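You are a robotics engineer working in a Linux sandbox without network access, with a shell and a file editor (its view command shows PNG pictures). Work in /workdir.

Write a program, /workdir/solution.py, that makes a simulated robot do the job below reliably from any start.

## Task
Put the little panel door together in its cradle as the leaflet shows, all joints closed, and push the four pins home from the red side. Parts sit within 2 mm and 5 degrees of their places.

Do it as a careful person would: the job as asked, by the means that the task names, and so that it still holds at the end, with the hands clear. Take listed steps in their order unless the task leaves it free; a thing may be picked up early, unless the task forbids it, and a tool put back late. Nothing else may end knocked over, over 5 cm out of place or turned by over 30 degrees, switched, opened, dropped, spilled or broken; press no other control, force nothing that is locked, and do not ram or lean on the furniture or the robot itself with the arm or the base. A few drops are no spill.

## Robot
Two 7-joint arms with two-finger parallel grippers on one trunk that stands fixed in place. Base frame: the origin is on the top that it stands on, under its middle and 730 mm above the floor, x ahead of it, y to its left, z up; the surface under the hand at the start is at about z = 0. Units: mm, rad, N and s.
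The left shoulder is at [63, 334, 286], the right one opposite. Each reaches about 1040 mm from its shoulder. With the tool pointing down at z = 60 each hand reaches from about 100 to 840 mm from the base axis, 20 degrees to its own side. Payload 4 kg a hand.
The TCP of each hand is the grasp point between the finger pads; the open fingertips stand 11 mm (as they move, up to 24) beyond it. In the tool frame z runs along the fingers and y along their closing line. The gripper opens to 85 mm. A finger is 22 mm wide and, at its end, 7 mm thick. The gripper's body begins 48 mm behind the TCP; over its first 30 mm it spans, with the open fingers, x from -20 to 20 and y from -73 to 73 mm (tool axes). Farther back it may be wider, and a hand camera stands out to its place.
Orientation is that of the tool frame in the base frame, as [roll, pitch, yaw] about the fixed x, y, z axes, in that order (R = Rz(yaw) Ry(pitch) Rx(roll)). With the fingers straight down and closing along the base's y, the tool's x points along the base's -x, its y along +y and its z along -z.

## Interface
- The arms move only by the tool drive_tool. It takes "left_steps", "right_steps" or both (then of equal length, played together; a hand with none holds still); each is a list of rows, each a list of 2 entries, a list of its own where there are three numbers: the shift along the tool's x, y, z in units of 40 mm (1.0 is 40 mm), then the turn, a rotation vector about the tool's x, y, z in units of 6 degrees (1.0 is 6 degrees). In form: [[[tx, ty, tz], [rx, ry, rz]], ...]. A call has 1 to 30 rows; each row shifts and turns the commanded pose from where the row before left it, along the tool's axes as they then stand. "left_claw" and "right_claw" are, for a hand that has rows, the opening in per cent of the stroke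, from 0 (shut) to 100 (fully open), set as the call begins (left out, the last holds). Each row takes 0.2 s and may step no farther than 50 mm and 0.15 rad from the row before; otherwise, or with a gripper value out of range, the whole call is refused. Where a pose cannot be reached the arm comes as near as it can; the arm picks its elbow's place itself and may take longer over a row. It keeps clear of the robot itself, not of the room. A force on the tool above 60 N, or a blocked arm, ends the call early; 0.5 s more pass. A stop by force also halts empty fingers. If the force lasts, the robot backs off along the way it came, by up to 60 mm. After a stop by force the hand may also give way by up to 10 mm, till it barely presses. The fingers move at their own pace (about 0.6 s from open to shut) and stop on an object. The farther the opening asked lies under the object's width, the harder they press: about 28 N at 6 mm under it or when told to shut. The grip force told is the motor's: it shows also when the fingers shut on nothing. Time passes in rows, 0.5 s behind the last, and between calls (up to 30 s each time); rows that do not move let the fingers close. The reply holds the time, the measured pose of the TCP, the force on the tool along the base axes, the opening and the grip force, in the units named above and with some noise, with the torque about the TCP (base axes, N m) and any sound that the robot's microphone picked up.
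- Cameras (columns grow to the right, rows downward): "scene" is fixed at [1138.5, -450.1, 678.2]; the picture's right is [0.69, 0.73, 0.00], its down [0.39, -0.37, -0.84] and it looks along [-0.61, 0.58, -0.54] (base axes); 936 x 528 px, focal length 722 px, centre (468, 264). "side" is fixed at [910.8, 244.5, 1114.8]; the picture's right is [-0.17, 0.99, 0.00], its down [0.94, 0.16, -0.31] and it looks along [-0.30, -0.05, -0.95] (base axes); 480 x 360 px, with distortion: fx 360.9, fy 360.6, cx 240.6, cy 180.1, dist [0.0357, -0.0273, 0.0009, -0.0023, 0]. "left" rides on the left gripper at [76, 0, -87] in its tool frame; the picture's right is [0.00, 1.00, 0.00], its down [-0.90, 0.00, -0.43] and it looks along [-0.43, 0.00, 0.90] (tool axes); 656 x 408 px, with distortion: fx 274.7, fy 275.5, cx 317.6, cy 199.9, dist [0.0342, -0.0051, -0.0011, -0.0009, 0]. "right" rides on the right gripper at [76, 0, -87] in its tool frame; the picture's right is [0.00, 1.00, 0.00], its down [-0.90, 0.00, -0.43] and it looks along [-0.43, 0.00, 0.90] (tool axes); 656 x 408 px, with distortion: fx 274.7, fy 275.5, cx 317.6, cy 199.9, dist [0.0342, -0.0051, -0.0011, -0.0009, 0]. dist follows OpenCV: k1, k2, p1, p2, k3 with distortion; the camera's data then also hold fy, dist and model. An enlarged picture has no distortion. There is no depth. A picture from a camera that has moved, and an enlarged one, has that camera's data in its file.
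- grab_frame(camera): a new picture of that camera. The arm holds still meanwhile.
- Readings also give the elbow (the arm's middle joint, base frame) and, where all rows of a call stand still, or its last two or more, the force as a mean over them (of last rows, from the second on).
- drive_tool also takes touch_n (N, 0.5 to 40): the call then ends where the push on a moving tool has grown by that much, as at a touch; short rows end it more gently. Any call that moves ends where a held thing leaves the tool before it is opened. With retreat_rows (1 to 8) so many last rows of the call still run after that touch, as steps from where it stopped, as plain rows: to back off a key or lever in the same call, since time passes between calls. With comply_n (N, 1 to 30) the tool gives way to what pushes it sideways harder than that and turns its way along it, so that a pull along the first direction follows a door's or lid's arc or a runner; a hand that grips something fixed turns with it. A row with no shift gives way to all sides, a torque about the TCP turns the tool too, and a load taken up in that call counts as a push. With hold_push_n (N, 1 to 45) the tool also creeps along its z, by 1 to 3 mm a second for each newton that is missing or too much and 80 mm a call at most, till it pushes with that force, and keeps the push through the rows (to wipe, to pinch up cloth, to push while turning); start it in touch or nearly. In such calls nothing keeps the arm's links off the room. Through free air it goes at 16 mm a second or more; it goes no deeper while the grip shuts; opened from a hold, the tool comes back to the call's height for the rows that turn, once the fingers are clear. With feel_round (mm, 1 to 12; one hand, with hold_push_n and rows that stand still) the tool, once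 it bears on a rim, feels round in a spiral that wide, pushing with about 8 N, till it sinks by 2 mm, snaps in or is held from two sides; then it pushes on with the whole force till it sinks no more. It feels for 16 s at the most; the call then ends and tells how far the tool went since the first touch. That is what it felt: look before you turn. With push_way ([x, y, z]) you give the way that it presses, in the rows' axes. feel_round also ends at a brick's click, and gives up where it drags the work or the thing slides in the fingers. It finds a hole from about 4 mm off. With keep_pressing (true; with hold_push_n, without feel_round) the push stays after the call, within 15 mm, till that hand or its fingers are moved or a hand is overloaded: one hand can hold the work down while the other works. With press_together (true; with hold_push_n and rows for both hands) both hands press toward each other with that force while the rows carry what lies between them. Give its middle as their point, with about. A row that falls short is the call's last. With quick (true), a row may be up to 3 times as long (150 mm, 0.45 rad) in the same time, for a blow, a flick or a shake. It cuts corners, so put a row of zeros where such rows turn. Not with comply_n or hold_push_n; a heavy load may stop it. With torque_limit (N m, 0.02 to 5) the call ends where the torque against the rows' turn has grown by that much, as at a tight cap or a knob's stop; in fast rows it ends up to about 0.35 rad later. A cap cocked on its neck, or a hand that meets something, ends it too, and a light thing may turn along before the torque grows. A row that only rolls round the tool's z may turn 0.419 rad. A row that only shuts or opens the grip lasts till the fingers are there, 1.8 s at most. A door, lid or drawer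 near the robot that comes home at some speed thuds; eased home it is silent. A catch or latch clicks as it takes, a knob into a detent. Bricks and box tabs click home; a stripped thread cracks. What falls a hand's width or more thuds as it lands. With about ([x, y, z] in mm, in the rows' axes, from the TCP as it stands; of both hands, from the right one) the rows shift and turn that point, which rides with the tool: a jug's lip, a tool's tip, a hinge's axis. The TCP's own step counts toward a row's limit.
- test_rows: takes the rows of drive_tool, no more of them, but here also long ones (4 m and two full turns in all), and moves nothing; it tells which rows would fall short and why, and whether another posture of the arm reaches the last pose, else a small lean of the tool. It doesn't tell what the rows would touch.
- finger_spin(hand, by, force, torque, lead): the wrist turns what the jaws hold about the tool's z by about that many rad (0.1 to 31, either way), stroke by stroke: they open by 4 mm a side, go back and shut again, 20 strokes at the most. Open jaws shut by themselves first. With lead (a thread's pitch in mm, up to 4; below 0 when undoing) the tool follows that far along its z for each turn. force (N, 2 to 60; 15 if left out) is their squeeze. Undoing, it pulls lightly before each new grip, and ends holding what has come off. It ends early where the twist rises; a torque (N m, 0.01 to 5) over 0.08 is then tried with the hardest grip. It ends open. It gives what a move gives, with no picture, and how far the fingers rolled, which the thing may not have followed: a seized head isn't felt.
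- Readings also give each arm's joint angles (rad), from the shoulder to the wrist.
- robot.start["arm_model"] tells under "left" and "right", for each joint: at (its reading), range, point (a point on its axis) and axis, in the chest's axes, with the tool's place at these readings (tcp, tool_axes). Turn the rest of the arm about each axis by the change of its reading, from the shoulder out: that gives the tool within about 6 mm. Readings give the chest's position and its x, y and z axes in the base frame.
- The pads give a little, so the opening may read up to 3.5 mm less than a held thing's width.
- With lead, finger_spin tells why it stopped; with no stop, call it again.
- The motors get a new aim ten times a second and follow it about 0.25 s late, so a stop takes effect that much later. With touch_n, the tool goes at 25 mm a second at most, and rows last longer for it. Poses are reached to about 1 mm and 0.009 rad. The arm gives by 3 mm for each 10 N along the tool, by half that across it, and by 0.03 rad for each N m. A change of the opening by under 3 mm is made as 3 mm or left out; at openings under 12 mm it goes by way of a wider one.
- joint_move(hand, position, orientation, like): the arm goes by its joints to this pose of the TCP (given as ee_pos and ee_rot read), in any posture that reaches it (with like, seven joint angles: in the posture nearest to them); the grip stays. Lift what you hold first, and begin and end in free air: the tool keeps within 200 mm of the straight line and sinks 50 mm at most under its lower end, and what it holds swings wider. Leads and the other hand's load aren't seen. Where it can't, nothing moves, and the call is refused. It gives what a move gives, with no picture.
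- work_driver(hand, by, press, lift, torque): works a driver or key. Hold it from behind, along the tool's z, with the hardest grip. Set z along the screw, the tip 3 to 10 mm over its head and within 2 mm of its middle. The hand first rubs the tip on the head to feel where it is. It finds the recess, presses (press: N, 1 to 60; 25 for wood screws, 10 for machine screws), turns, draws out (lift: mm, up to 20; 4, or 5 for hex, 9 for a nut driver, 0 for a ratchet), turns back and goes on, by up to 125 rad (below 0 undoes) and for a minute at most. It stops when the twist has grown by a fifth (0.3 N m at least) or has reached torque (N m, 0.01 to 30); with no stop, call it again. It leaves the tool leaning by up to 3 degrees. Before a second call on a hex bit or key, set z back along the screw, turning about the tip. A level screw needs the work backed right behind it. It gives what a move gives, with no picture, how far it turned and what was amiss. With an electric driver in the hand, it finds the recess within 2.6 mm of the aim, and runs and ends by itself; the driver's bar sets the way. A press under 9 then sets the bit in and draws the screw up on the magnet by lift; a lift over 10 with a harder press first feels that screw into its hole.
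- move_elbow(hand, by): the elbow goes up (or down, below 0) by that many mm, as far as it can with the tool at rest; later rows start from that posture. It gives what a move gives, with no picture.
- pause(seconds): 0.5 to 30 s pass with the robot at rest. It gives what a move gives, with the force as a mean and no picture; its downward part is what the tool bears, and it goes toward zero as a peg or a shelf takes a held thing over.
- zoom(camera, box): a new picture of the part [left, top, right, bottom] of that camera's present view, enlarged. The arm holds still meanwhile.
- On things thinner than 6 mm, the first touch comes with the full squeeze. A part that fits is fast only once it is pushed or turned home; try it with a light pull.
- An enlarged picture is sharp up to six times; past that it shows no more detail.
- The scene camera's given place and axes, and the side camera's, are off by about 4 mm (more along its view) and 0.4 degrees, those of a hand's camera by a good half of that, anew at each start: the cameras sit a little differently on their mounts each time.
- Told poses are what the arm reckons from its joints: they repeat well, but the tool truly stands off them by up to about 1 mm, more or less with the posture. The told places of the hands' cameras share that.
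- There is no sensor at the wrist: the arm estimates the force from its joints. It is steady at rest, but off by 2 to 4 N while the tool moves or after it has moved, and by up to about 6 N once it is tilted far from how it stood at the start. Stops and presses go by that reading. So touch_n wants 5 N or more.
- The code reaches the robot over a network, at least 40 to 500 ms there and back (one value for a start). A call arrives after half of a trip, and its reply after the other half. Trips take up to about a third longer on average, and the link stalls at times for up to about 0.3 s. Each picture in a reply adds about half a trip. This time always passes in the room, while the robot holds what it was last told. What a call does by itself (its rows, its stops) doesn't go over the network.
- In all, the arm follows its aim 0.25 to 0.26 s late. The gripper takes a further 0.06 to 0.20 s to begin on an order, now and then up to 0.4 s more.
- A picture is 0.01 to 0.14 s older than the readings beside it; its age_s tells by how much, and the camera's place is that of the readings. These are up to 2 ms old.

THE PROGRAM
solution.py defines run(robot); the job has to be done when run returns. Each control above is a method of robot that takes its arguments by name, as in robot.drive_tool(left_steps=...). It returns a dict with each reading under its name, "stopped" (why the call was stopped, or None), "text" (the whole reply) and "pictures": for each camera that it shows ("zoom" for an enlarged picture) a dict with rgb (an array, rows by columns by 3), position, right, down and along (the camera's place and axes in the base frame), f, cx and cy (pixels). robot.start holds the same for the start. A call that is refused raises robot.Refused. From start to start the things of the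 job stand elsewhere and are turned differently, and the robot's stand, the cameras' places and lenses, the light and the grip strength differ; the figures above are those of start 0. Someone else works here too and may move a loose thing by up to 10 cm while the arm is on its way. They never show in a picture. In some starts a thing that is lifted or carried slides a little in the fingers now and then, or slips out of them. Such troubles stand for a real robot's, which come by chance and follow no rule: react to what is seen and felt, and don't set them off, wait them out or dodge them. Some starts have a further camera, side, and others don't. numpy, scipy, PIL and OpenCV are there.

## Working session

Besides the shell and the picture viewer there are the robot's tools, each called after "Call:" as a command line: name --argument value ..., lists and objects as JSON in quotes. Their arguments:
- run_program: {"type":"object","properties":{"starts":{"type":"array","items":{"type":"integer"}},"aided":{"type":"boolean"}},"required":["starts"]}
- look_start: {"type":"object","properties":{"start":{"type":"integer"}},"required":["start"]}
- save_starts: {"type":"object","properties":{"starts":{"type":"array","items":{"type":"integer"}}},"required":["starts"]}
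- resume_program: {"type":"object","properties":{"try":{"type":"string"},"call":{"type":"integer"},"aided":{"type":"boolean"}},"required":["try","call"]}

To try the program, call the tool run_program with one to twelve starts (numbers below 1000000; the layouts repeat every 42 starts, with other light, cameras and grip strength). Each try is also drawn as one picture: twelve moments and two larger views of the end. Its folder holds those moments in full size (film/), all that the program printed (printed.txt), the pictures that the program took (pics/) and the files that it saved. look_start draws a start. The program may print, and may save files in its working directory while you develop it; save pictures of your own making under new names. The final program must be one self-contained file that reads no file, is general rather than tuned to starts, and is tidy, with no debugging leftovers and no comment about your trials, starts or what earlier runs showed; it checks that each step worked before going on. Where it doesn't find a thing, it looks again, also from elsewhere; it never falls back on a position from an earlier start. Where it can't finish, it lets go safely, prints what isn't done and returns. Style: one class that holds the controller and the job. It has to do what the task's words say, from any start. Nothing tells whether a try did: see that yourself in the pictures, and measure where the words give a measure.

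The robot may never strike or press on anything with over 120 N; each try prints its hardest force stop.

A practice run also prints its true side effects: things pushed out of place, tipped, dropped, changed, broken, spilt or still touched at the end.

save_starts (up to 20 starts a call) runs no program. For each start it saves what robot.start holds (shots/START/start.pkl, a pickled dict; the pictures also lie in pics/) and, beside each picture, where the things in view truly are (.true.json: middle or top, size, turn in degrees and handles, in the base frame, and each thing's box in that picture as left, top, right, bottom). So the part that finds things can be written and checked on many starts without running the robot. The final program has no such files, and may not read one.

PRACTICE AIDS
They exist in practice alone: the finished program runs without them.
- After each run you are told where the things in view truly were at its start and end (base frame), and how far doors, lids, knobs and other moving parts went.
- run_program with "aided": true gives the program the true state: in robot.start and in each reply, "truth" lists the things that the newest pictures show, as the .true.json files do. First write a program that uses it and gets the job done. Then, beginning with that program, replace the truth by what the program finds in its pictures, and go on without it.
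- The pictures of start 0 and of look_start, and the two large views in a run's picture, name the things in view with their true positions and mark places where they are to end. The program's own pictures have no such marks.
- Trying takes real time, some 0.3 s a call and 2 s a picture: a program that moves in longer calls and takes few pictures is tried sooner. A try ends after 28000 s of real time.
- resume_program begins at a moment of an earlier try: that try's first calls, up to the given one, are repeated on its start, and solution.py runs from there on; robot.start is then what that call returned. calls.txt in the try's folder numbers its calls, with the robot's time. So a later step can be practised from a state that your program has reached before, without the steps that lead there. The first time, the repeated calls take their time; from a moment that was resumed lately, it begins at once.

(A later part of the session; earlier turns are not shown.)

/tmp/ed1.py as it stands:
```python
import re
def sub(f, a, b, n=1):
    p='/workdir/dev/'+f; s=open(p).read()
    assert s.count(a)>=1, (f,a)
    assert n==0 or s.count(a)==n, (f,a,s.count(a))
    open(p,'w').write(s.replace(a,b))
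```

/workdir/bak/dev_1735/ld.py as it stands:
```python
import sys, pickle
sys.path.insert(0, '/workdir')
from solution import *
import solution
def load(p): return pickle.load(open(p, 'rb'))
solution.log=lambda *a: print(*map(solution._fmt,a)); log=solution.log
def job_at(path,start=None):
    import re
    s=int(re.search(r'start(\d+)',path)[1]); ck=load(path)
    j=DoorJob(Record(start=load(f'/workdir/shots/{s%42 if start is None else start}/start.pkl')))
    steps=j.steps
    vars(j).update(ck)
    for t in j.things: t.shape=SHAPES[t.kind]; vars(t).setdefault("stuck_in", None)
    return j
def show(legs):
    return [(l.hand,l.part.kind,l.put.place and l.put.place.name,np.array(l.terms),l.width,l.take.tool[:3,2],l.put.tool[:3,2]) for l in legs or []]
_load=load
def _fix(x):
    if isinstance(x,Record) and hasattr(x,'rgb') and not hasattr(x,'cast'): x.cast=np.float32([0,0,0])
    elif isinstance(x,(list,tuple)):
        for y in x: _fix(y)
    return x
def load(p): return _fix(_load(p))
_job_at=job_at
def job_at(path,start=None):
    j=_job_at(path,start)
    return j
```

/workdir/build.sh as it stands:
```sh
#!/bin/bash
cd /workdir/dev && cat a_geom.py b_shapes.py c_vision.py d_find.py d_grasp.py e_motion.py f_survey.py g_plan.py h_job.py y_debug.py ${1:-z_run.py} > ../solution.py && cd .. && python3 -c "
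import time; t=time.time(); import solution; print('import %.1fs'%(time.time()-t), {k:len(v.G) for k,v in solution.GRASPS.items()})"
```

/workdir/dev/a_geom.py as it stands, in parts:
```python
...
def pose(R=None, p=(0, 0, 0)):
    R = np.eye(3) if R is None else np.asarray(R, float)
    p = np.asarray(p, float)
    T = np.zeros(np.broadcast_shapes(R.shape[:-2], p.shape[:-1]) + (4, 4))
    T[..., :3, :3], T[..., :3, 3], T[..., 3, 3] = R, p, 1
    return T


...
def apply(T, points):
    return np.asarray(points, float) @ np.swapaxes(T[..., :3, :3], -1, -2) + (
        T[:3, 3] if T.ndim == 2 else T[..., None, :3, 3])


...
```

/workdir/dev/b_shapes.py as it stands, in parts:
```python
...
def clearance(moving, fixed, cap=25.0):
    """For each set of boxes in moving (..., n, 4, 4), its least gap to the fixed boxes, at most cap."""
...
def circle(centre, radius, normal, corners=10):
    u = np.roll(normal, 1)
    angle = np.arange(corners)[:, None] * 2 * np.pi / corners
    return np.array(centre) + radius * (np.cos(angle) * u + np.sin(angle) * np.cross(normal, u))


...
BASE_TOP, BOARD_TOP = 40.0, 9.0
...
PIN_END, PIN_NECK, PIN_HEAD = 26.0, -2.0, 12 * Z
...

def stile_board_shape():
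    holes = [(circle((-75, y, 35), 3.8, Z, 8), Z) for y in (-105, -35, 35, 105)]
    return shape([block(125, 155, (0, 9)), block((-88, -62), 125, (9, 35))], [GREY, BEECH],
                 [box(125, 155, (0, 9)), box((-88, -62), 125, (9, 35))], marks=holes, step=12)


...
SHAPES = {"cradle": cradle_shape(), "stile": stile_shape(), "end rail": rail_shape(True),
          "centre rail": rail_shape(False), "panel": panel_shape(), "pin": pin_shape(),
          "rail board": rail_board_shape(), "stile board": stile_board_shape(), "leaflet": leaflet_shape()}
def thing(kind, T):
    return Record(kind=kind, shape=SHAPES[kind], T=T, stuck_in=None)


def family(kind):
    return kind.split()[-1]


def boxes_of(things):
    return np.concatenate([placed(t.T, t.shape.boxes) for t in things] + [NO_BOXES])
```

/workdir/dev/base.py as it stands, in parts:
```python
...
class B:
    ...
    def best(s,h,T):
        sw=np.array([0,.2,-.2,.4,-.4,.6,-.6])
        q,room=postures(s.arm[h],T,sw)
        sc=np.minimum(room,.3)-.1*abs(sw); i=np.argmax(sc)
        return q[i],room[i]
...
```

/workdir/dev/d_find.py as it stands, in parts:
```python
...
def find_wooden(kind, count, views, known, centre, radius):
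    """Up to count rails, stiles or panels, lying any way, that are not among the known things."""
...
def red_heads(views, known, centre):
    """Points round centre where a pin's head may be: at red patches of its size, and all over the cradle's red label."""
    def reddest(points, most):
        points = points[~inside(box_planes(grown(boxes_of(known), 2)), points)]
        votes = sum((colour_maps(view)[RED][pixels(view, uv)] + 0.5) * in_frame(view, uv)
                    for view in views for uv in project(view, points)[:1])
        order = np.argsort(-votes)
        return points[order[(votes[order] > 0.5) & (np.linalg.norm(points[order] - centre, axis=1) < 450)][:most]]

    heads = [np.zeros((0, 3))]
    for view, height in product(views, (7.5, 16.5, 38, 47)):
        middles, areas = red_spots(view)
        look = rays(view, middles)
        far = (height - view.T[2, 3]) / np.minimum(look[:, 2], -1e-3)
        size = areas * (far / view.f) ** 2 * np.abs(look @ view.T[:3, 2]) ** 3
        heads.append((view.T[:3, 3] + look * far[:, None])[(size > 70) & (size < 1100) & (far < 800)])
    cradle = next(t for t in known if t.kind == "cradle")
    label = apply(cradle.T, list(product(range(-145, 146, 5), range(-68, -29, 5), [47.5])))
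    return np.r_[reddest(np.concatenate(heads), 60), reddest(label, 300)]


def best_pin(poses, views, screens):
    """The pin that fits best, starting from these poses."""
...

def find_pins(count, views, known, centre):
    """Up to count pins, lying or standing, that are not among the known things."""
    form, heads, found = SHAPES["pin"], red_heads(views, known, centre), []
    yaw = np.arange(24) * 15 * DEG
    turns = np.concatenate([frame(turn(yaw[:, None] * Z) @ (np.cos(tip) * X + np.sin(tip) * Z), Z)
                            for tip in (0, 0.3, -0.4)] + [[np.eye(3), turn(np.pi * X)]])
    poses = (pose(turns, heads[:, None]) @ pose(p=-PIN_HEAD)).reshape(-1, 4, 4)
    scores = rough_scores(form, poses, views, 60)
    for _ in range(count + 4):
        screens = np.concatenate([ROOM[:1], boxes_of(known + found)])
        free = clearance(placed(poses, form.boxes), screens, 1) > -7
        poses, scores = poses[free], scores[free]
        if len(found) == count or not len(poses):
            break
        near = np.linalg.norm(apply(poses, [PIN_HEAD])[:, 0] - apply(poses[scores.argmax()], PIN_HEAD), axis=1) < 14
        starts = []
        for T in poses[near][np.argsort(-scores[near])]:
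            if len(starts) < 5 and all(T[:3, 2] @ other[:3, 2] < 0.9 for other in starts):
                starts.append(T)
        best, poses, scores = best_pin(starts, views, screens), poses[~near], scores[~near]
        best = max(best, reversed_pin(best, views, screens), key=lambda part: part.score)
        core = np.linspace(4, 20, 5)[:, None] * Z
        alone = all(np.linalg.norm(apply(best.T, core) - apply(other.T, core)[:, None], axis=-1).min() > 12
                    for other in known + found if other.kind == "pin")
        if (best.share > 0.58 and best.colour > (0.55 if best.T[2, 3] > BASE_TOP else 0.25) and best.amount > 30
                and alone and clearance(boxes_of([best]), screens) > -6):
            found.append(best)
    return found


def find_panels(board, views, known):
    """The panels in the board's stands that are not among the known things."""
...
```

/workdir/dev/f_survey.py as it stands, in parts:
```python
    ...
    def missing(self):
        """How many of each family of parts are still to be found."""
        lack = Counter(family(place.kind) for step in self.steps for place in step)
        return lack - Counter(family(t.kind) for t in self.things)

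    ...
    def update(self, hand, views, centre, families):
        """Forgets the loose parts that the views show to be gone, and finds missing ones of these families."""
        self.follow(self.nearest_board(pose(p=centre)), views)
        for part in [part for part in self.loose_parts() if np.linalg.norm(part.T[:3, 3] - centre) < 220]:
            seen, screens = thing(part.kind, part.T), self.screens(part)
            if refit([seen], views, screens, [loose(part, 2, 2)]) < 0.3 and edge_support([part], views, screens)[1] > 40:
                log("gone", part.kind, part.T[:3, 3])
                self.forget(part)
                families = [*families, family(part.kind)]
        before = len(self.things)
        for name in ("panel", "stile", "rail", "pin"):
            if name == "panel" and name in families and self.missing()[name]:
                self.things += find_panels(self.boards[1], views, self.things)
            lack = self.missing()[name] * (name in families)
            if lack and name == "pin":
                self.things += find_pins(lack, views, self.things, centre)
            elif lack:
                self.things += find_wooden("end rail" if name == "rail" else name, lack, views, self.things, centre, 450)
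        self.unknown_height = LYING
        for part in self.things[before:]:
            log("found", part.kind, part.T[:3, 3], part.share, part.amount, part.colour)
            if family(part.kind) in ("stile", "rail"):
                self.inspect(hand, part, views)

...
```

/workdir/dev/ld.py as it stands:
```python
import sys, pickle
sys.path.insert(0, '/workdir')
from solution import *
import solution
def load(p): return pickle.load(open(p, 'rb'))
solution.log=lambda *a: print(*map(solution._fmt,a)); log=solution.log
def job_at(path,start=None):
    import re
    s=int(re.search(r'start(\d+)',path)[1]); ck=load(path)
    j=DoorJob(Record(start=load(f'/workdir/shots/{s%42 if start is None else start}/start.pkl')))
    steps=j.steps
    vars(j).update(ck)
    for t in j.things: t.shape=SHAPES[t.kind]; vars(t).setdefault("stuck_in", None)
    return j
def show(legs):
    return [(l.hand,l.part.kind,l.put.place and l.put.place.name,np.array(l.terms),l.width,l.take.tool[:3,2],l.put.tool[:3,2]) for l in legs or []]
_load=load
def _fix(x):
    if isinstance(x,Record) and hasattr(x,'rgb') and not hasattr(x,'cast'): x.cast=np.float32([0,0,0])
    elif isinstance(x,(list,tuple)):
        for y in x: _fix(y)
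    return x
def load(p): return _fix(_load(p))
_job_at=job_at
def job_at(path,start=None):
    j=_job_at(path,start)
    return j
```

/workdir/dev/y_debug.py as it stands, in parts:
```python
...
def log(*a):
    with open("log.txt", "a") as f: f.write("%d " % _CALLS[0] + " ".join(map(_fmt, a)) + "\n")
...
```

```bash
cd /workdir; cat > /tmp/e.py <<'E'
exec(open('/tmp/ed1.py').read())
sub('b_shapes.py','''def stile_board_shape():
    holes = [(circle((-75, y, 35), 3.8, Z, 8), Z) for y in (-105, -35, 35, 105)]
''','''PIN_HOLES = np.array([(-75, y, 35) for y in (-105, -35, 35, 105)])


def stile_board_shape():
    holes = [(circle(at, 3.8, Z, 8), Z) for at in PIN_HOLES]
''')
sub('d_find.py','''def find_pins(count, views, known, centre):
    """Up to count pins, lying or standing, that are not among the known things."""
    form, heads, found = SHAPES["pin"], red_heads(views, known, centre), []
''','''def is_new_pin(pin, known):
    """Whether the pictures bear the fitted pin out, and it is none of the known ones."""
    core = np.linspace(4, 20, 5)[:, None] * Z
    return (pin.share > 0.58 and pin.colour > (0.55 if pin.T[2, 3] > BASE_TOP else 0.25) and pin.amount > 30
            and all(np.linalg.norm(apply(pin.T, core) - apply(other.T, core)[:, None], axis=-1).min() > 12
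                    for other in known if other.kind == "pin"))


def find_racked_pins(board, views, known):
    """The pins that stand in the holes of the board's rack and are not among the known things."""
    pins = [best_pin([T], views, boxes_of(known)) for T in board.T @ pose(p=PIN_HOLES - PIN_NECK * Z)]
    log("racked", [(p.share, p.colour, p.amount) for p in pins])
    return [pin for pin in pins if is_new_pin(pin, known)]


def find_pins(count, views, known, centre):
    """Up to count pins, lying, leaning or standing, that are not among the known things."""
    form, heads, found = SHAPES["pin"], red_heads(views, known, centre), []
''')
sub('d_find.py','for tip in (0, 0.3, -0.4)]','for tip in (0, 0.3, 0.7, 1.15, -0.4, -0.85)]')
s=open('/workdir/dev/d_find.py').read()
a=s.index('        core = np.linspace(4, 20, 5)[:, None] * Z\n        alone'); b=s.index('            found.append(best)',a)
s=s[:a]+'''        log("   cand", best.T[:3, 3], best.T[:3, 2], best.share, best.colour, best.amount, clearance(boxes_of([best]), screens))
        if is_new_pin(best, known + found) and clearance(boxes_of([best]), screens) > -6:
'''+s[b:]
open('/workdir/dev/d_find.py','w').write(s)
sub('f_survey.py','''                self.things += find_panels(self.boards[1], views, self.things)
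''','''                self.things += find_panels(self.boards[1], views, self.things)
            if name == "pin" and name in families and self.missing()[name]:
                self.things += find_racked_pins(self.boards[0], views, self.things)[:self.missing()[name]]
''')
E
python3 /tmp/e.py; ./build.sh; cat > /tmp/t.py <<'E'
exec(open('/workdir/dev/ld.py').read())
import glob,time
for f in ['038_start28/board_032','038_start28/search_682','038_start36/search_043']+['038_start28/search_%d'%k for k in (778,819,894,944,997,1023,1047,1074)]:
    d=load('/workdir/runs/%s.pkl'%f); views,things=d[:2]; known=[thing(*t) for t in things]
    b=[t for t in known if t.kind=='stile board'][0]; spot=d[2] if len(d)>2 else b.T[:3,3]
    print('==',f); t=time.time()
    print([p.T[:3,3] for p in find_racked_pins(b,views,known)])
    print([p.T[:3,3] for p in find_pins(1,views,known,spot)],time.time()-t)
E
python3 /tmp/t.py; ls runs/034_start52/*.pkl | grep -E "search|sight_(49|5[01])"
```

```text
import 1.7s {'stile': 752, 'end rail': 1092, 'centre rail': 546, 'panel': 104, 'pin': 710}
== 038_start28/board_032
racked ((0.25 -0.99 88.71) (0.26 -0.88 84.37) (0.23 -0.99 82.20) (0.64 0.33 79.58))
[array([ 464.6 , -182.02,   36.54])]
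   cand [677.1 -278.2 7.9] [-0.1 1.0 -0.0] 0.72 0.69 110.08 -0.07
[array([ 677.1 , -278.18,    7.95])] 2.783613443374634
== 038_start28/search_682
racked ((0.25 -0.99 107.11) (0.24 -0.99 102.92) (0.24 -0.99 100.37) (0.74 0.63 88.22))
[array([ 465.35, -180.47,   37.56])]
   cand [465.1 -180.7 37.4] [0.0 -0.0 1.0] 0.74 0.63 88.59 -16.62
[] 2.1132447719573975
== 038_start36/search_043
racked ((0.27 -0.82 140.80) (0.26 -0.95 160.03) (0.29 -0.99 133.79) (0.28 -0.99 152.25))
[]
   cand [466.0 90.2 42.1] [-1.0 0.2 -0.0] 0.55 0.59 100.92 -4.24
   cand [497.2 81.5 44.9] [1.0 0.0 -0.2] 0.65 0.39 100.49 -7.14
   cand [483.6 86.9 40.5] [0.9 -0.5 0.1] 0.61 0.17 82.43 -6.19
   cand [469.7 87.0 44.8] [-0.9 0.4 -0.3] 0.56 0.55 101.48 -9.12
   cand [408.5 108.0 34.3] [1.0 -0.2 0.1] 0.54 0.92 39.77 -11.97
[] 8.494325399398804
== 038_start28/search_778
racked ((0.00 0.00 0.00) (0.00 0.00 0.00) (0.00 0.00 0.00) (0.00 0.00 0.00))
[]
   cand [566.5 376.2 45.2] [1.0 -0.1 -0.1] 0.72 0.47 130.95 -4.88
   cand [567.4 373.7 42.0] [1.0 0.1 0.1] 0.71 0.48 120.98 -4.60
   cand [537.5 374.5 43.7] [-1.0 -0.0 -0.1] 0.73 0.50 126.37 -4.50
   cand [530.5 373.6 42.6] [-1.0 0.0 0.0] 0.75 0.61 114.71 -4.16
[array([530.46, 373.56,  42.56])] 7.522657871246338
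== 038_start28/search_819
racked ((0.00 0.00 0.00) (0.00 0.00 0.00) (0.00 0.00 0.00) (0.00 0.00 0.00))
[]
   cand [538.7 373.9 44.6] [0.9 0.0 -0.3] 0.62 0.48 152.40 -10.64
   cand [520.0 373.4 44.9] [1.0 0.0 -0.2] 0.69 0.49 166.78 -5.75
   cand [510.9 373.0 42.3] [-1.0 0.0 0.1] 0.69 0.51 153.55 -4.71
   cand [458.7 368.3 41.5] [-1.0 -0.1 -0.3] 0.62 0.63 97.87 -12.47
   cand [576.8 374.2 42.9] [-1.0 -0.0 0.0] 0.69 0.57 128.26 -3.71
[array([576.76, 374.24,  42.86])] 9.126890659332275
== 038_start28/search_894
racked ((0.23 -0.97 34.59) (0.25 -0.97 28.42) (0.35 -0.95 19.97) (0.79 0.82 19.54))
[]
   cand [480.3 382.2 54.5] [-0.8 -0.4 -0.5] 0.79 0.48 51.24 -3.77
   cand [443.6 381.8 54.7] [-0.9 -0.3 -0.4] 0.57 0.59 49.11 -2.28
   cand [459.3 -196.7 50.2] [0.5 0.8 -0.4] 0.64 0.76 23.08 -1.99
   cand [431.3 378.2 50.0] [-1.0 -0.1 -0.2] 0.52 0.62 48.62 -0.88
   cand [456.8 -199.4 24.9] [-0.0 -0.0 1.0] 0.84 0.96 12.16 -11.11
[] 5.473876476287842
== 038_start28/search_944
racked ((0.00 0.00 0.00) (0.00 0.00 0.00) (0.00 0.00 0.00) (0.00 0.00 0.00))
[]
   cand [611.7 370.8 49.7] [1.0 0.0 -0.0] 0.42 0.69 94.32 2.33
   cand [549.6 373.8 49.0] [0.9 0.0 -0.4] 0.71 0.51 92.18 -7.93
   cand [599.3 374.0 40.2] [1.0 0.0 -0.1] 0.59 0.65 84.34 -7.92
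   cand [499.6 372.3 41.5] [1.0 0.1 0.0] 0.75 0.58 98.98 -5.18
[array([499.59, 372.35,  41.55])] 6.707168817520142
== 038_start28/search_997
racked ((0.00 0.00 0.00) (0.00 0.00 0.00) (0.00 0.00 0.00) (0.00 0.00 0.00))
[]
   cand [567.3 373.6 42.2] [1.0 0.1 0.1] 0.71 0.50 154.29 -4.55
   cand [463.5 381.4 54.1] [-0.9 -0.3 -0.4] 0.52 0.44 176.62 -1.73
   cand [561.4 373.5 42.0] [1.0 0.1 0.1] 0.68 0.53 159.96 -4.75
   cand [563.5 374.0 42.5] [-1.0 0.0 0.0] 0.70 0.57 154.82 -4.16
[array([563.55, 373.97,  42.53])] 7.5382609367370605
== 038_start28/search_1023
racked ((0.25 -0.97 11.52) (0.34 -0.96 6.23) (0.00 0.00 0.00) (0.00 0.00 0.00))
[]
   cand [656.0 374.8 34.7] [-1.0 0.0 0.1] 0.45 0.83 40.79 -11.84
   cand [609.0 375.3 47.8] [1.0 -0.0 -0.3] 0.46 0.72 81.16 -6.85
   cand [455.9 372.0 45.6] [-1.0 0.0 0.0] 0.54 0.63 87.62 -1.43
   cand [597.9 374.1 44.1] [1.0 0.1 0.2] 0.60 0.68 79.87 -3.27
[array([597.95, 374.13,  44.06])] 4.521795272827148
== 038_start28/search_1047
racked ((0.00 0.00 0.00) (0.00 0.00 0.00) (0.00 0.00 0.00) (0.00 0.00 0.00))
[]
   cand [618.9 374.3 43.1] [1.0 0.1 -0.0] 0.38 0.69 152.38 -3.31
   cand [435.1 367.0 38.8] [1.0 0.3 0.1] 0.49 0.72 75.38 -8.03
   cand [603.4 374.0 42.5] [1.0 0.1 0.1] 0.53 0.64 151.04 -4.79
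   cand [460.7 372.1 42.0] [-1.0 0.0 0.1] 0.58 0.69 116.80 -4.86
[array([460.7 , 372.06,  42.  ])] 8.14080262184143
== 038_start28/search_1074
racked ((0.00 0.00 0.00) (0.00 0.00 0.00) (0.00 0.00 0.00) (0.00 0.00 0.00))
[]
   cand [562.2 374.5 46.9] [1.0 0.1 0.1] 0.68 0.52 88.87 -0.17
   cand [534.5 373.7 43.5] [1.0 0.1 -0.0] 0.69 0.54 81.43 -4.44
   cand [593.1 374.9 46.3] [1.0 0.1 0.1] 0.60 0.62 72.91 -0.88
[array([593.07, 374.93,  46.3 ])] 3.5200188159942627
runs/034_start52/search_133.pkl
runs/034_start52/search_649.pkl
runs/034_start52/search_656.pkl
runs/034_start52/search_663.pkl
runs/034_start52/search_670.pkl
runs/034_start52/search_677.pkl
runs/034_start52/search_683.pkl
runs/034_start52/search_691.pkl
runs/034_start52/search_697.pkl
runs/034_start52/search_704.pkl
runs/034_start52/search_712.pkl
runs/034_start52/search_720.pkl
runs/034_start52/search_726.pkl
runs/034_start52/search_731.pkl
runs/034_start52/search_738.pkl
runs/034_start52/search_745.pkl
runs/034_start52/search_753.pkl
runs/034_start52/search_759.pkl
runs/034_start52/search_765.pkl
runs/034_start52/sight_496.pkl
runs/034_start52/sight_499.pkl
runs/034_start52/sight_510.pkl
runs/034_start52/sight_513.pkl
```

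```bash
cd /workdir; cat > /tmp/e.py <<'E'
exec(open('/tmp/ed1.py').read())
sub('d_find.py','''    """Points round centre where a pin's head may be: at red patches of its size, and all over the cradle's red label."""
    def reddest(points, most):''','''    """Two sets of points round centre where a pin's head may be: at red patches of its size, and on the cradle's red label."""
    def reddest(points, most, radius):''')
sub('d_find.py','(np.linalg.norm(points[order] - centre, axis=1) < 450)][:most]]','(np.linalg.norm(points[order] - centre, axis=1) < radius)][:most]]')
sub('d_find.py','return np.r_[reddest(np.concatenate(heads), 60), reddest(label, 300)]','return reddest(np.concatenate(heads), 60, 450), reddest(label, 300, 270)')
sub('d_find.py','''def find_pins(count, views, known, centre):
    """Up to count pins, lying, leaning or standing, that are not among the known things."""
    form, heads, found = SHAPES["pin"], red_heads(views, known, centre), []
''','''def find_pins(count, views, known, heads):
    """Up to count new pins, lying, leaning or standing, with their heads near these points."""
    form, found = SHAPES["pin"], []
''')
sub('d_find.py','''    """Whether the pictures bear the fitted pin out, and it is none of the known ones."""
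    core = np.linspace(4, 20, 5)[:, None] * Z
    return (pin.share > 0.58 and pin.colour > (0.55 if pin.T[2, 3] > BASE_TOP else 0.25) and pin.amount > 30
''','''    """Whether the pictures bear the fitted pin out, and it is none of the known ones."""
    core = np.linspace(4, 20, 5)[:, None] * Z
    return (pin.share > 0.58 and pin.colour > 0.25 and pin.amount > 30
''')
sub('d_find.py','''        if is_new_pin(best, known + found) and clearance(boxes_of([best]), screens) > -6:
''','''        gap = clearance(boxes_of([best]), screens)
        no_lettering = best.T[2, 3] < BASE_TOP or best.share > 0.64 and best.colour > 0.55 and gap > -3
        if is_new_pin(best, known + found) and gap > -6 and no_lettering:
''')
sub('f_survey.py','''        for name in ("panel", "stile", "rail", "pin"):
            if name == "panel" and name in families and self.missing()[name]:
                self.things += find_panels(self.boards[1], views, self.things)
            if name == "pin" and name in families and self.missing()[name]:
                self.things += find_racked_pins(self.boards[0], views, self.things)[:self.missing()[name]]
            lack = self.missing()[name] * (name in families)
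            if lack and name == "pin":
                self.things += find_pins(lack, views, self.things, centre)
            elif lack:
                self.things += find_wooden("end rail" if name == "rail" else name, lack, views, self.things, centre, 450)
''','''        if "panel" in families and self.missing()["panel"]:
            self.things += find_panels(self.boards[1], views, self.things)
        for kind in ("panel", "stile", "end rail"):
            if family(kind) in families and (lack := self.missing()[family(kind)]):
                self.things += find_wooden(kind, lack, views, self.things, centre, 450)
        if "pin" in families and (lack := self.missing()["pin"]):
            self.things += find_racked_pins(self.boards[0], views, self.things)[:lack]
            for heads in red_heads(views, self.things, centre):
                if lack := self.missing()["pin"]:
                    self.things += find_pins(lack, views, self.things, heads)
''')
E
python3 /tmp/e.py; ./build.sh; cat > /tmp/t.py <<'E'
exec(open('/workdir/dev/ld.py').read())
import glob,time
fs=['038_start36/search_043','038_start36/board_032']+['038_start28/search_%d'%k for k in (778,819,894,944,1023,1074)]+[f[14:-4] for f in sorted(glob.glob('/workdir/runs/034_start52/search_[67]*'))[:4]]
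for f in fs:
    d=load('/workdir/runs/%s.pkl'%f); views,things=d[:2]; known=[thing(*t) for t in things]
    b=[t for t in known if t.kind=='stile board'][0]; spot=d[2] if len(d)>2 else b.T[:3,3]
    print('==',f,spot); t=time.time()
    for heads in red_heads(views,known,spot):
        print(len(heads),[p.T[:3,3] for p in find_pins(4 if 'board' in f else 1,views,known,heads)],time.time()-t)
E
python3 /tmp/t.py; grep -E "TRUTH-OFF.*pin" runs/034_start52/log.txt
```

```text
import 1.7s {'stile': 752, 'end rail': 1092, 'centre rail': 546, 'panel': 104, 'pin': 710}
== 038_start36/search_043 [ 540.72 -111.04   -0.  ]
   cand [600.1 -67.3 23.4] [0.2 -0.4 0.9] 0.44 0.05 146.78 -11.56
   cand [607.5 62.8 43.1] [0.9 -0.3 0.2] 0.54 0.47 56.77 -4.76
   cand [409.0 103.6 37.9] [0.9 -0.3 0.2] 0.41 0.81 66.44 -8.64
   cand [689.2 -15.2 24.8] [-0.4 0.0 0.9] 0.80 0.37 70.13 -1.33
54 [array([689.21, -15.21,  24.82])] 5.573855638504028
   cand [466.0 90.2 42.1] [-1.0 0.2 -0.0] 0.55 0.59 100.92 -4.24
   cand [497.2 81.5 44.9] [1.0 0.0 -0.2] 0.65 0.39 100.49 -7.14
   cand [483.6 86.9 40.5] [0.9 -0.5 0.1] 0.61 0.17 82.43 -6.19
   cand [469.7 87.0 44.8] [-0.9 0.4 -0.3] 0.56 0.55 101.48 -9.12
   cand [408.5 108.0 34.3] [1.0 -0.2 0.1] 0.54 0.92 39.77 -11.97
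195 [] 11.609282493591309
== 038_start36/board_032 [ 540.72 -111.04   -0.65]
   cand [697.2 -209.1 16.0] [-0.3 1.0 -0.0] 0.80 0.71 111.01 0.31
   cand [617.5 -58.8 14.8] [-1.0 -0.3 0.1] 0.73 0.65 112.31 -0.98
   cand [611.7 -231.3 17.2] [0.1 -0.9 -0.5] 0.81 0.64 108.40 -1.89
   cand [688.7 -15.4 24.6] [-0.4 0.1 0.9] 0.75 0.44 73.97 -0.43
60 [array([ 697.23, -209.06,   16.02]), array([617.52, -58.81,  14.84]), array([ 611.7 , -231.26,   17.17]), array([688.74, -15.37,  24.62])] 4.546133518218994
   cand [559.3 73.5 41.0] [-1.0 0.2 0.0] 0.70 0.49 65.61 -5.23
   cand [485.8 87.5 42.0] [-1.0 0.1 0.0] 0.63 0.29 67.18 -4.20
   cand [602.4 62.2 44.9] [1.0 -0.1 -0.1] 0.43 0.59 69.86 -3.91
   cand [515.1 82.4 41.0] [-1.0 0.1 0.1] 0.64 0.43 69.36 -5.29
   cand [494.9 85.8 41.9] [-1.0 0.1 0.0] 0.67 0.33 70.59 -4.53
   cand [532.4 78.1 42.3] [-1.0 0.2 0.0] 0.65 0.29 78.93 -3.97
   cand [462.3 92.0 41.9] [-1.0 0.1 0.1] 0.49 0.59 62.58 -4.40
   cand [633.4 58.2 36.6] [1.0 -0.0 -0.1] 0.24 0.54 41.45 -12.74
226 [] 10.850413084030151
== 038_start28/search_778 [388.52 515.88  -0.28]
   cand [533.4 374.0 43.1] [-1.0 0.2 0.2] 0.74 0.50 118.96 -4.85
   cand [655.5 373.7 41.1] [-0.9 0.3 0.4] 0.44 0.58 93.78 -11.84
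   cand [241.4 281.1 25.5] [0.2 -0.6 -0.8] 0.00 0.00 0.00 -1.10
   cand [630.7 336.2 41.3] [0.6 0.3 0.7] 0.45 -0.89 27.03 -19.73
   cand [399.6 323.4 41.8] [0.5 0.5 0.7] 0.72 -0.89 11.51 -19.50
32 [] 5.491600275039673
   cand [566.5 376.2 45.2] [1.0 -0.1 -0.1] 0.72 0.47 130.95 -4.88
   cand [567.4 373.7 42.0] [1.0 0.1 0.1] 0.71 0.48 120.98 -4.60
   cand [537.5 374.5 43.7] [-1.0 -0.0 -0.1] 0.73 0.50 126.37 -4.50
   cand [530.5 373.6 42.6] [-1.0 0.0 0.0] 0.75 0.61 114.71 -4.16
   cand [563.1 374.0 42.4] [-1.0 0.0 0.0] 0.71 0.52 129.92 -4.23
184 [] 12.115324974060059
== 038_start28/search_819 [385.35 324.19   0.12]
   cand [241.1 280.5 25.5] [0.2 -0.6 -0.8] 0.00 0.00 0.00 -1.35
   cand [261.1 266.5 47.0] [-0.7 0.0 -0.8] 0.00 0.00 0.00 5.08
   cand [-30.0 219.8 12.2] [-0.9 -0.2 -0.4] 0.00 0.00 0.00 -4.40
   cand [-34.9 216.3 13.0] [0.8 0.5 0.3] 0.00 0.00 0.00 1.93
   cand [-26.6 164.7 38.0] [0.9 0.5 0.0] 0.00 0.00 0.00 25.00
22 [] 3.101546049118042
   cand [538.7 373.9 44.6] [0.9 0.0 -0.3] 0.62 0.48 152.40 -10.64
   cand [520.0 373.4 44.9] [1.0 0.0 -0.2] 0.69 0.49 166.78 -5.75
   cand [510.9 373.0 42.3] [-1.0 0.0 0.1] 0.69 0.51 153.55 -4.71
   cand [458.7 368.3 41.5] [-1.0 -0.1 -0.3] 0.62 0.63 97.87 -12.47
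   cand [576.8 374.2 42.9] [-1.0 -0.0 0.0] 0.69 0.57 128.26 -3.71
209 [] 9.556433916091919
== 038_start28/search_894 [760.35 122.02   0.43]
   cand [459.3 -196.7 50.2] [0.5 0.8 -0.4] 0.64 0.76 23.08 -1.99
   cand [456.8 -199.4 24.9] [-0.0 -0.0 1.0] 0.84 0.96 12.16 -11.11
2 [] 2.044872999191284
0 [] 2.0460188388824463
== 038_start28/search_944 [575.29 319.38   0.12]
   cand [433.9 374.4 49.7] [-0.9 -0.1 -0.3] 0.36 0.64 144.13 -5.88
   cand [241.4 280.2 25.5] [0.2 -0.6 -0.8] 0.00 0.00 0.00 -1.10
   cand [258.9 258.8 36.0] [-0.1 0.4 0.9] 0.00 0.00 0.00 8.41
   cand [711.0 341.5 -6.5] [-0.4 -0.6 0.7] 0.17 -0.97 21.41 -28.00
   cand [665.0 327.5 49.7] [-0.2 1.0 0.1] 0.36 -0.73 30.75 -9.23
15 [] 4.0057594776153564
   cand [611.7 370.8 49.7] [1.0 0.0 -0.0] 0.42 0.69 94.32 2.33
   cand [549.6 373.8 49.0] [0.9 0.0 -0.4] 0.71 0.51 92.18 -7.93
   cand [599.3 374.0 40.2] [1.0 0.0 -0.1] 0.59 0.65 84.34 -7.92
   cand [499.6 372.3 41.5] [1.0 0.1 0.0] 0.75 0.58 98.98 -5.18
   cand [558.1 373.2 39.7] [1.0 0.1 -0.0] 0.71 0.54 87.93 -6.89
204 [] 9.572834491729736
== 038_start28/search_1023 [566.87 374.23   0.  ]
   cand [656.0 369.6 35.2] [-1.0 0.0 0.1] 0.57 0.85 42.37 -11.47
   cand [274.4 515.5 20.8] [-0.7 0.6 -0.4] 0.83 0.02 5.68 4.08
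   cand [275.8 508.9 32.8] [0.7 -0.6 0.4] 0.87 -0.16 4.35 19.75
   cand [267.5 523.8 11.7] [-0.7 0.6 -0.4] 0.83 0.02 5.53 -4.92
   cand [282.2 492.9 58.8] [0.4 0.1 -0.9] 0.85 0.46 2.57 24.28
20 [] 2.4831204414367676
   cand [656.0 374.8 34.7] [-1.0 0.0 0.1] 0.45 0.83 40.79 -11.84
   cand [609.0 375.3 47.8] [1.0 -0.0 -0.3] 0.46 0.72 81.16 -6.85
   cand [455.9 372.0 45.6] [-1.0 0.0 0.0] 0.54 0.63 87.62 -1.43
   cand [597.9 374.1 44.1] [1.0 0.1 0.2] 0.60 0.68 79.87 -3.27
   cand [468.7 374.6 49.7] [-1.0 -0.1 -0.2] 0.58 0.56 87.10 -1.60
198 [] 6.438740015029907
== 038_start28/search_1074 [459.99 372.99   0.  ]
   cand [5.3 386.9 39.3] [0.7 0.2 0.6] 0.00 0.00 0.00 19.84
   cand [162.4 417.9 21.2] [0.0 0.9 -0.4] 0.00 0.00 0.00 -6.53
   cand [658.6 325.4 34.5] [0.0 -0.1 1.0] 0.76 -0.92 2.09 -24.87
   cand [688.3 299.7 16.0] [-0.3 1.0 -0.0] 0.92 0.00 0.99 -4.52
   cand [697.0 322.5 7.9] [-0.1 1.0 0.0] 0.51 -0.87 4.85 0.66
20 [] 1.780714750289917
   cand [562.2 374.5 46.9] [1.0 0.1 0.1] 0.68 0.52 88.87 -0.17
   cand [534.5 373.7 43.5] [1.0 0.1 -0.0] 0.69 0.54 81.43 -4.44
   cand [593.1 374.9 46.3] [1.0 0.1 0.1] 0.60 0.62 72.91 -0.88
   cand [597.3 374.3 44.5] [1.0 0.1 0.1] 0.60 0.63 70.38 -2.15
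   cand [539.1 374.0 45.1] [-1.0 0.0 -0.0] 0.72 0.49 81.42 -2.55
197 [] 5.10779333114624
== 034_start52/search_649 [623.29 262.65   0.  ]
   cand [646.2 247.7 40.7] [0.7 -0.6 -0.2] 0.70 -0.18 68.37 -12.32
   cand [643.9 248.8 48.3] [-0.8 0.6 0.0] 0.84 0.37 78.13 0.79
   cand [427.7 21.0 6.4] [-0.7 0.7 0.0] 0.82 -0.77 8.22 -3.00
   cand [425.3 45.4 23.4] [0.4 -0.9 -0.4] 0.79 -0.81 11.68 7.16
   cand [301.4 410.6 7.5] [-1.0 0.0 0.0] 0.00 0.00 0.00 -3.78
14 [] 2.232471466064453
   cand [659.0 233.5 43.5] [-0.6 -0.7 0.4] 0.45 0.54 84.47 -9.53
   cand [628.9 200.4 53.2] [0.6 0.6 -0.5] 0.51 0.66 94.51 -5.86
   cand [516.2 80.1 41.3] [0.9 0.3 0.2] 0.38 0.53 44.83 -6.60
   cand [506.7 72.6 38.4] [0.9 -0.3 0.4] 0.37 0.20 41.11 -14.40
   cand [625.0 262.9 49.9] [0.8 -0.6 -0.1] 0.76 0.61 48.30 -15.67
163 [] 5.281734466552734
== 034_start52/search_656 [753.95 268.35   0.74]
   cand [659.1 233.7 42.8] [-0.6 -0.8 0.3] 0.44 0.48 155.38 -8.45
   cand [643.8 248.5 48.6] [-0.8 0.6 0.0] 0.82 0.34 137.01 0.93
   cand [640.9 242.0 52.5] [0.8 -0.6 -0.2] 0.54 0.13 139.01 -3.10
   cand [533.4 91.4 42.0] [-0.8 -0.6 0.0] 0.50 0.42 73.56 -4.89
   cand [427.7 21.0 6.4] [-0.7 0.7 0.0] 0.82 -0.77 8.22 -3.00
13 [] 4.358232021331787
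   cand [646.4 216.5 42.0] [0.6 0.8 0.0] 0.44 0.50 168.10 -5.59
   cand [630.5 201.5 43.6] [0.7 0.7 0.0] 0.44 0.68 143.81 -4.29
   cand [643.9 248.4 48.6] [-0.8 0.6 0.0] 0.81 0.34 137.99 0.89
   cand [646.3 247.9 41.9] [0.7 -0.7 -0.2] 0.68 -0.14 121.82 -11.34
   cand [618.2 188.2 55.9] [0.7 0.7 -0.2] 0.52 0.41 121.08 2.19
123 [] 9.314856767654419
== 034_start52/search_663 [559.31  89.92   0.68]
   cand [644.0 248.5 49.1] [-0.8 0.6 0.0] 0.81 0.40 125.31 0.77
   cand [642.1 213.9 41.4] [0.5 0.9 0.0] 0.42 0.57 167.28 -5.84
   cand [537.9 95.0 47.3] [-0.7 -0.6 -0.4] 0.55 0.50 94.44 -8.67
   cand [428.9 75.0 25.8] [0.4 -0.6 -0.7] 0.39 -0.76 21.73 -8.20
   cand [546.6 -62.8 25.9] [0.0 -0.0 1.0] 0.07 -0.67 48.72 -9.90
16 [] 4.1956586837768555
   cand [629.6 201.8 41.7] [0.7 0.7 0.0] 0.44 0.70 159.55 -5.81
   cand [645.1 216.8 44.4] [0.5 0.8 0.2] 0.44 0.44 182.21 -3.40
   cand [534.8 91.9 45.7] [-0.7 -0.7 -0.3] 0.55 0.50 90.98 -9.16
   cand [643.9 248.5 49.1] [-0.8 0.6 0.0] 0.80 0.41 126.29 0.49
   cand [513.3 74.2 46.1] [-0.5 -0.9 -0.0] 0.35 0.66 84.62 -1.00
191 [] 9.600093603134155
== 034_start52/search_670 [568.71 456.52   0.81]
   cand [535.9 92.2 45.3] [-0.8 -0.6 -0.1] 0.51 0.42 66.14 -3.91
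   cand [659.2 233.4 44.1] [-0.6 -0.8 0.3] 0.39 0.49 106.20 -7.09
   cand [624.9 261.3 55.8] [0.8 -0.5 -0.4] 0.72 0.71 50.42 -20.42
   cand [321.9 371.7 50.9] [-0.4 -0.0 -0.9] 0.58 0.00 6.55 -6.20
   cand [287.2 347.8 13.0] [0.2 0.9 0.3] 0.00 0.00 0.00 -2.20
8 [] 3.649852991104126
   cand [631.0 200.3 49.3] [0.7 0.7 -0.0] 0.45 0.65 117.71 1.24
   cand [642.0 213.9 41.3] [0.5 0.9 0.0] 0.41 0.55 107.57 -5.96
   cand [644.1 248.3 49.2] [-0.8 0.6 0.0] 0.78 0.35 87.61 0.89
   cand [619.4 188.4 47.3] [0.7 0.7 0.1] 0.49 0.47 98.04 -0.71
   cand [657.1 239.9 29.5] [0.1 -0.4 0.9] 0.40 0.34 56.73 -29.23
48 [] 8.010900259017944
52 TRUTH-OFF drawbore pin [560.0 -250.0 17.0] 9.00 116 22.39
119 TRUTH-OFF drawbore pin [373.0 -128.0 8.0] -162.00 90 46.53
120 TRUTH-OFF drawbore pin [297.0 -151.0 8.0] -165.00 90 113.82
493 TRUTH-OFF drawbore pin [643.0 248.0 47.0] -127.00 90 28.39
```

```bash
cd /workdir; ls; cat build.sh; wc -l dev/*.py; grep -n "no_lettering" -B25 -A25 dev/d_find.py
```

```text
bak
build.sh
dev
lst.py
lst2.py
mont.py
pics
resume.txt
runs
shots
solution.py
start0
#!/bin/bash
cd /workdir/dev && cat a_geom.py b_shapes.py c_vision.py d_find.py d_grasp.py e_motion.py f_survey.py g_plan.py h_job.py y_debug.py ${1:-z_run.py} > ../solution.py && cd .. && python3 -c "
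import time; t=time.time(); import solution; print('import %.1fs'%(time.time()-t), {k:len(v.G) for k,v in solution.GRASPS.items()})"
   170 dev/a_geom.py
   292 dev/b_shapes.py
    60 dev/base.py
   271 dev/c_vision.py
    30 dev/col.py
    19 dev/col2.py
   441 dev/d_find.py
   122 dev/d_grasp.py
    20 dev/dz.py
    31 dev/e1.py
   262 dev/e_motion.py
   194 dev/f_survey.py
    12 dev/fl.py
    13 dev/fl2.py
    15 dev/fo.py
    10 dev/fo2.py
   186 dev/g_plan.py
    16 dev/gh.py
    22 dev/gr.py
    25 dev/gr2.py
    46 dev/gr3.py
   691 dev/h_job.py
    20 dev/ih.py
    11 dev/k.py
    27 dev/ld.py
    23 dev/lf.py
    14 dev/lf2.py
    12 dev/lf3.py
    27 dev/lm.py
    15 dev/lm2.py
    30 dev/lw.py
    31 dev/lw2.py
   119 dev/m.py
    14 dev/m1.py
     8 dev/m2.py
    18 dev/m3.py
    16 dev/m4.py
   182 dev/old_g_job.py
    25 dev/p1.py
    37 dev/pb.py
    15 dev/pn.py
    15 dev/pn2.py
    17 dev/r25.py
    16 dev/rg.py
    12 dev/rt.py
    12 dev/rt2.py
     8 dev/rt3.py
    15 dev/sheet.py
    22 dev/st1.py
    10 dev/t1.py
    13 dev/top.py
    40 dev/tri.py
     3 dev/v1.py
     7 dev/v2.py
     8 dev/v3.py
     9 dev/v4.py
    15 dev/v5.py
    18 dev/v6.py
    18 dev/v7.py
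    16 dev/w1.py
     5 dev/w2.py
     6 dev/w3.py
    14 dev/w4.py
    12 dev/w5.py
    17 dev/w6.py
     5 dev/w7.py
    87 dev/y_debug.py
    11 dev/z_brace.py
    48 dev/z_collect.py
     4 dev/z_run.py
     6 dev/z_scoop.py
  4081 total
399-
400-
401-def find_pins(count, views, known, heads):
402-    """Up to count new pins, lying, leaning or standing, with their heads near these points."""
403-    form, found = SHAPES["pin"], []
404-    yaw = np.arange(24) * 15 * DEG
405-    turns = np.concatenate([frame(turn(yaw[:, None] * Z) @ (np.cos(tip) * X + np.sin(tip) * Z), Z)
406-                            for tip in (0, 0.3, 0.7, 1.15, -0.4, -0.85)] + [[np.eye(3), turn(np.pi * X)]])
407-    poses = (pose(turns, heads[:, None]) @ pose(p=-PIN_HEAD)).reshape(-1, 4, 4)
408-    scores = rough_scores(form, poses, views, 60)
409-    for _ in range(count + 4):
410-        screens = np.concatenate([ROOM[:1], boxes_of(known + found)])
411-        free = clearance(placed(poses, form.boxes), screens, 1) > -7
412-        poses, scores = poses[free], scores[free]
413-        if len(found) == count or not len(poses):
414-            break
415-        near = np.linalg.norm(apply(poses, [PIN_HEAD])[:, 0] - apply(poses[scores.argmax()], PIN_HEAD), axis=1) < 14
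416-        starts = []
417-        for T in poses[near][np.argsort(-scores[near])]:
418-            if len(starts) < 5 and all(T[:3, 2] @ other[:3, 2] < 0.9 for other in starts):
419-                starts.append(T)
420-        best, poses, scores = best_pin(starts, views, screens), poses[~near], scores[~near]
421-        best = max(best, reversed_pin(best, views, screens), key=lambda part: part.score)
422-        log("   cand", best.T[:3, 3], best.T[:3, 2], best.share, best.colour, best.amount, clearance(boxes_of([best]), screens))
423-        gap = clearance(boxes_of([best]), screens)
424:        no_lettering = best.T[2, 3] < BASE_TOP or best.share > 0.64 and best.colour > 0.55 and gap > -3
425:        if is_new_pin(best, known + found) and gap > -6 and no_lettering:
426-            found.append(best)
427-    return found
428-
429-
430-def find_panels(board, views, known):
431-    """The panels in the board's stands that are not among the known things."""
432-    found, screens = [], boxes_of(known)
433-    for at in PANEL_STANDS:
434-        panel = thing("panel", board.T @ pose(p=at) @ PANEL_IN_STAND)
435-        if clearance(boxes_of([panel]), boxes_of([t for t in known if t.kind == "panel"])) > 0:
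436-            fit([panel], views, screens, freedom(1, (2, 1, 1), panel.T[:3, :3]))
437-            judge(panel, views, screens)
438-            log("panel", panel.share, panel.amount, panel.colour)
439-            if panel.share > 0.48 and panel.colour > -0.2 and panel.amount > 30:
440-                found.append(panel)
441-    return found
```

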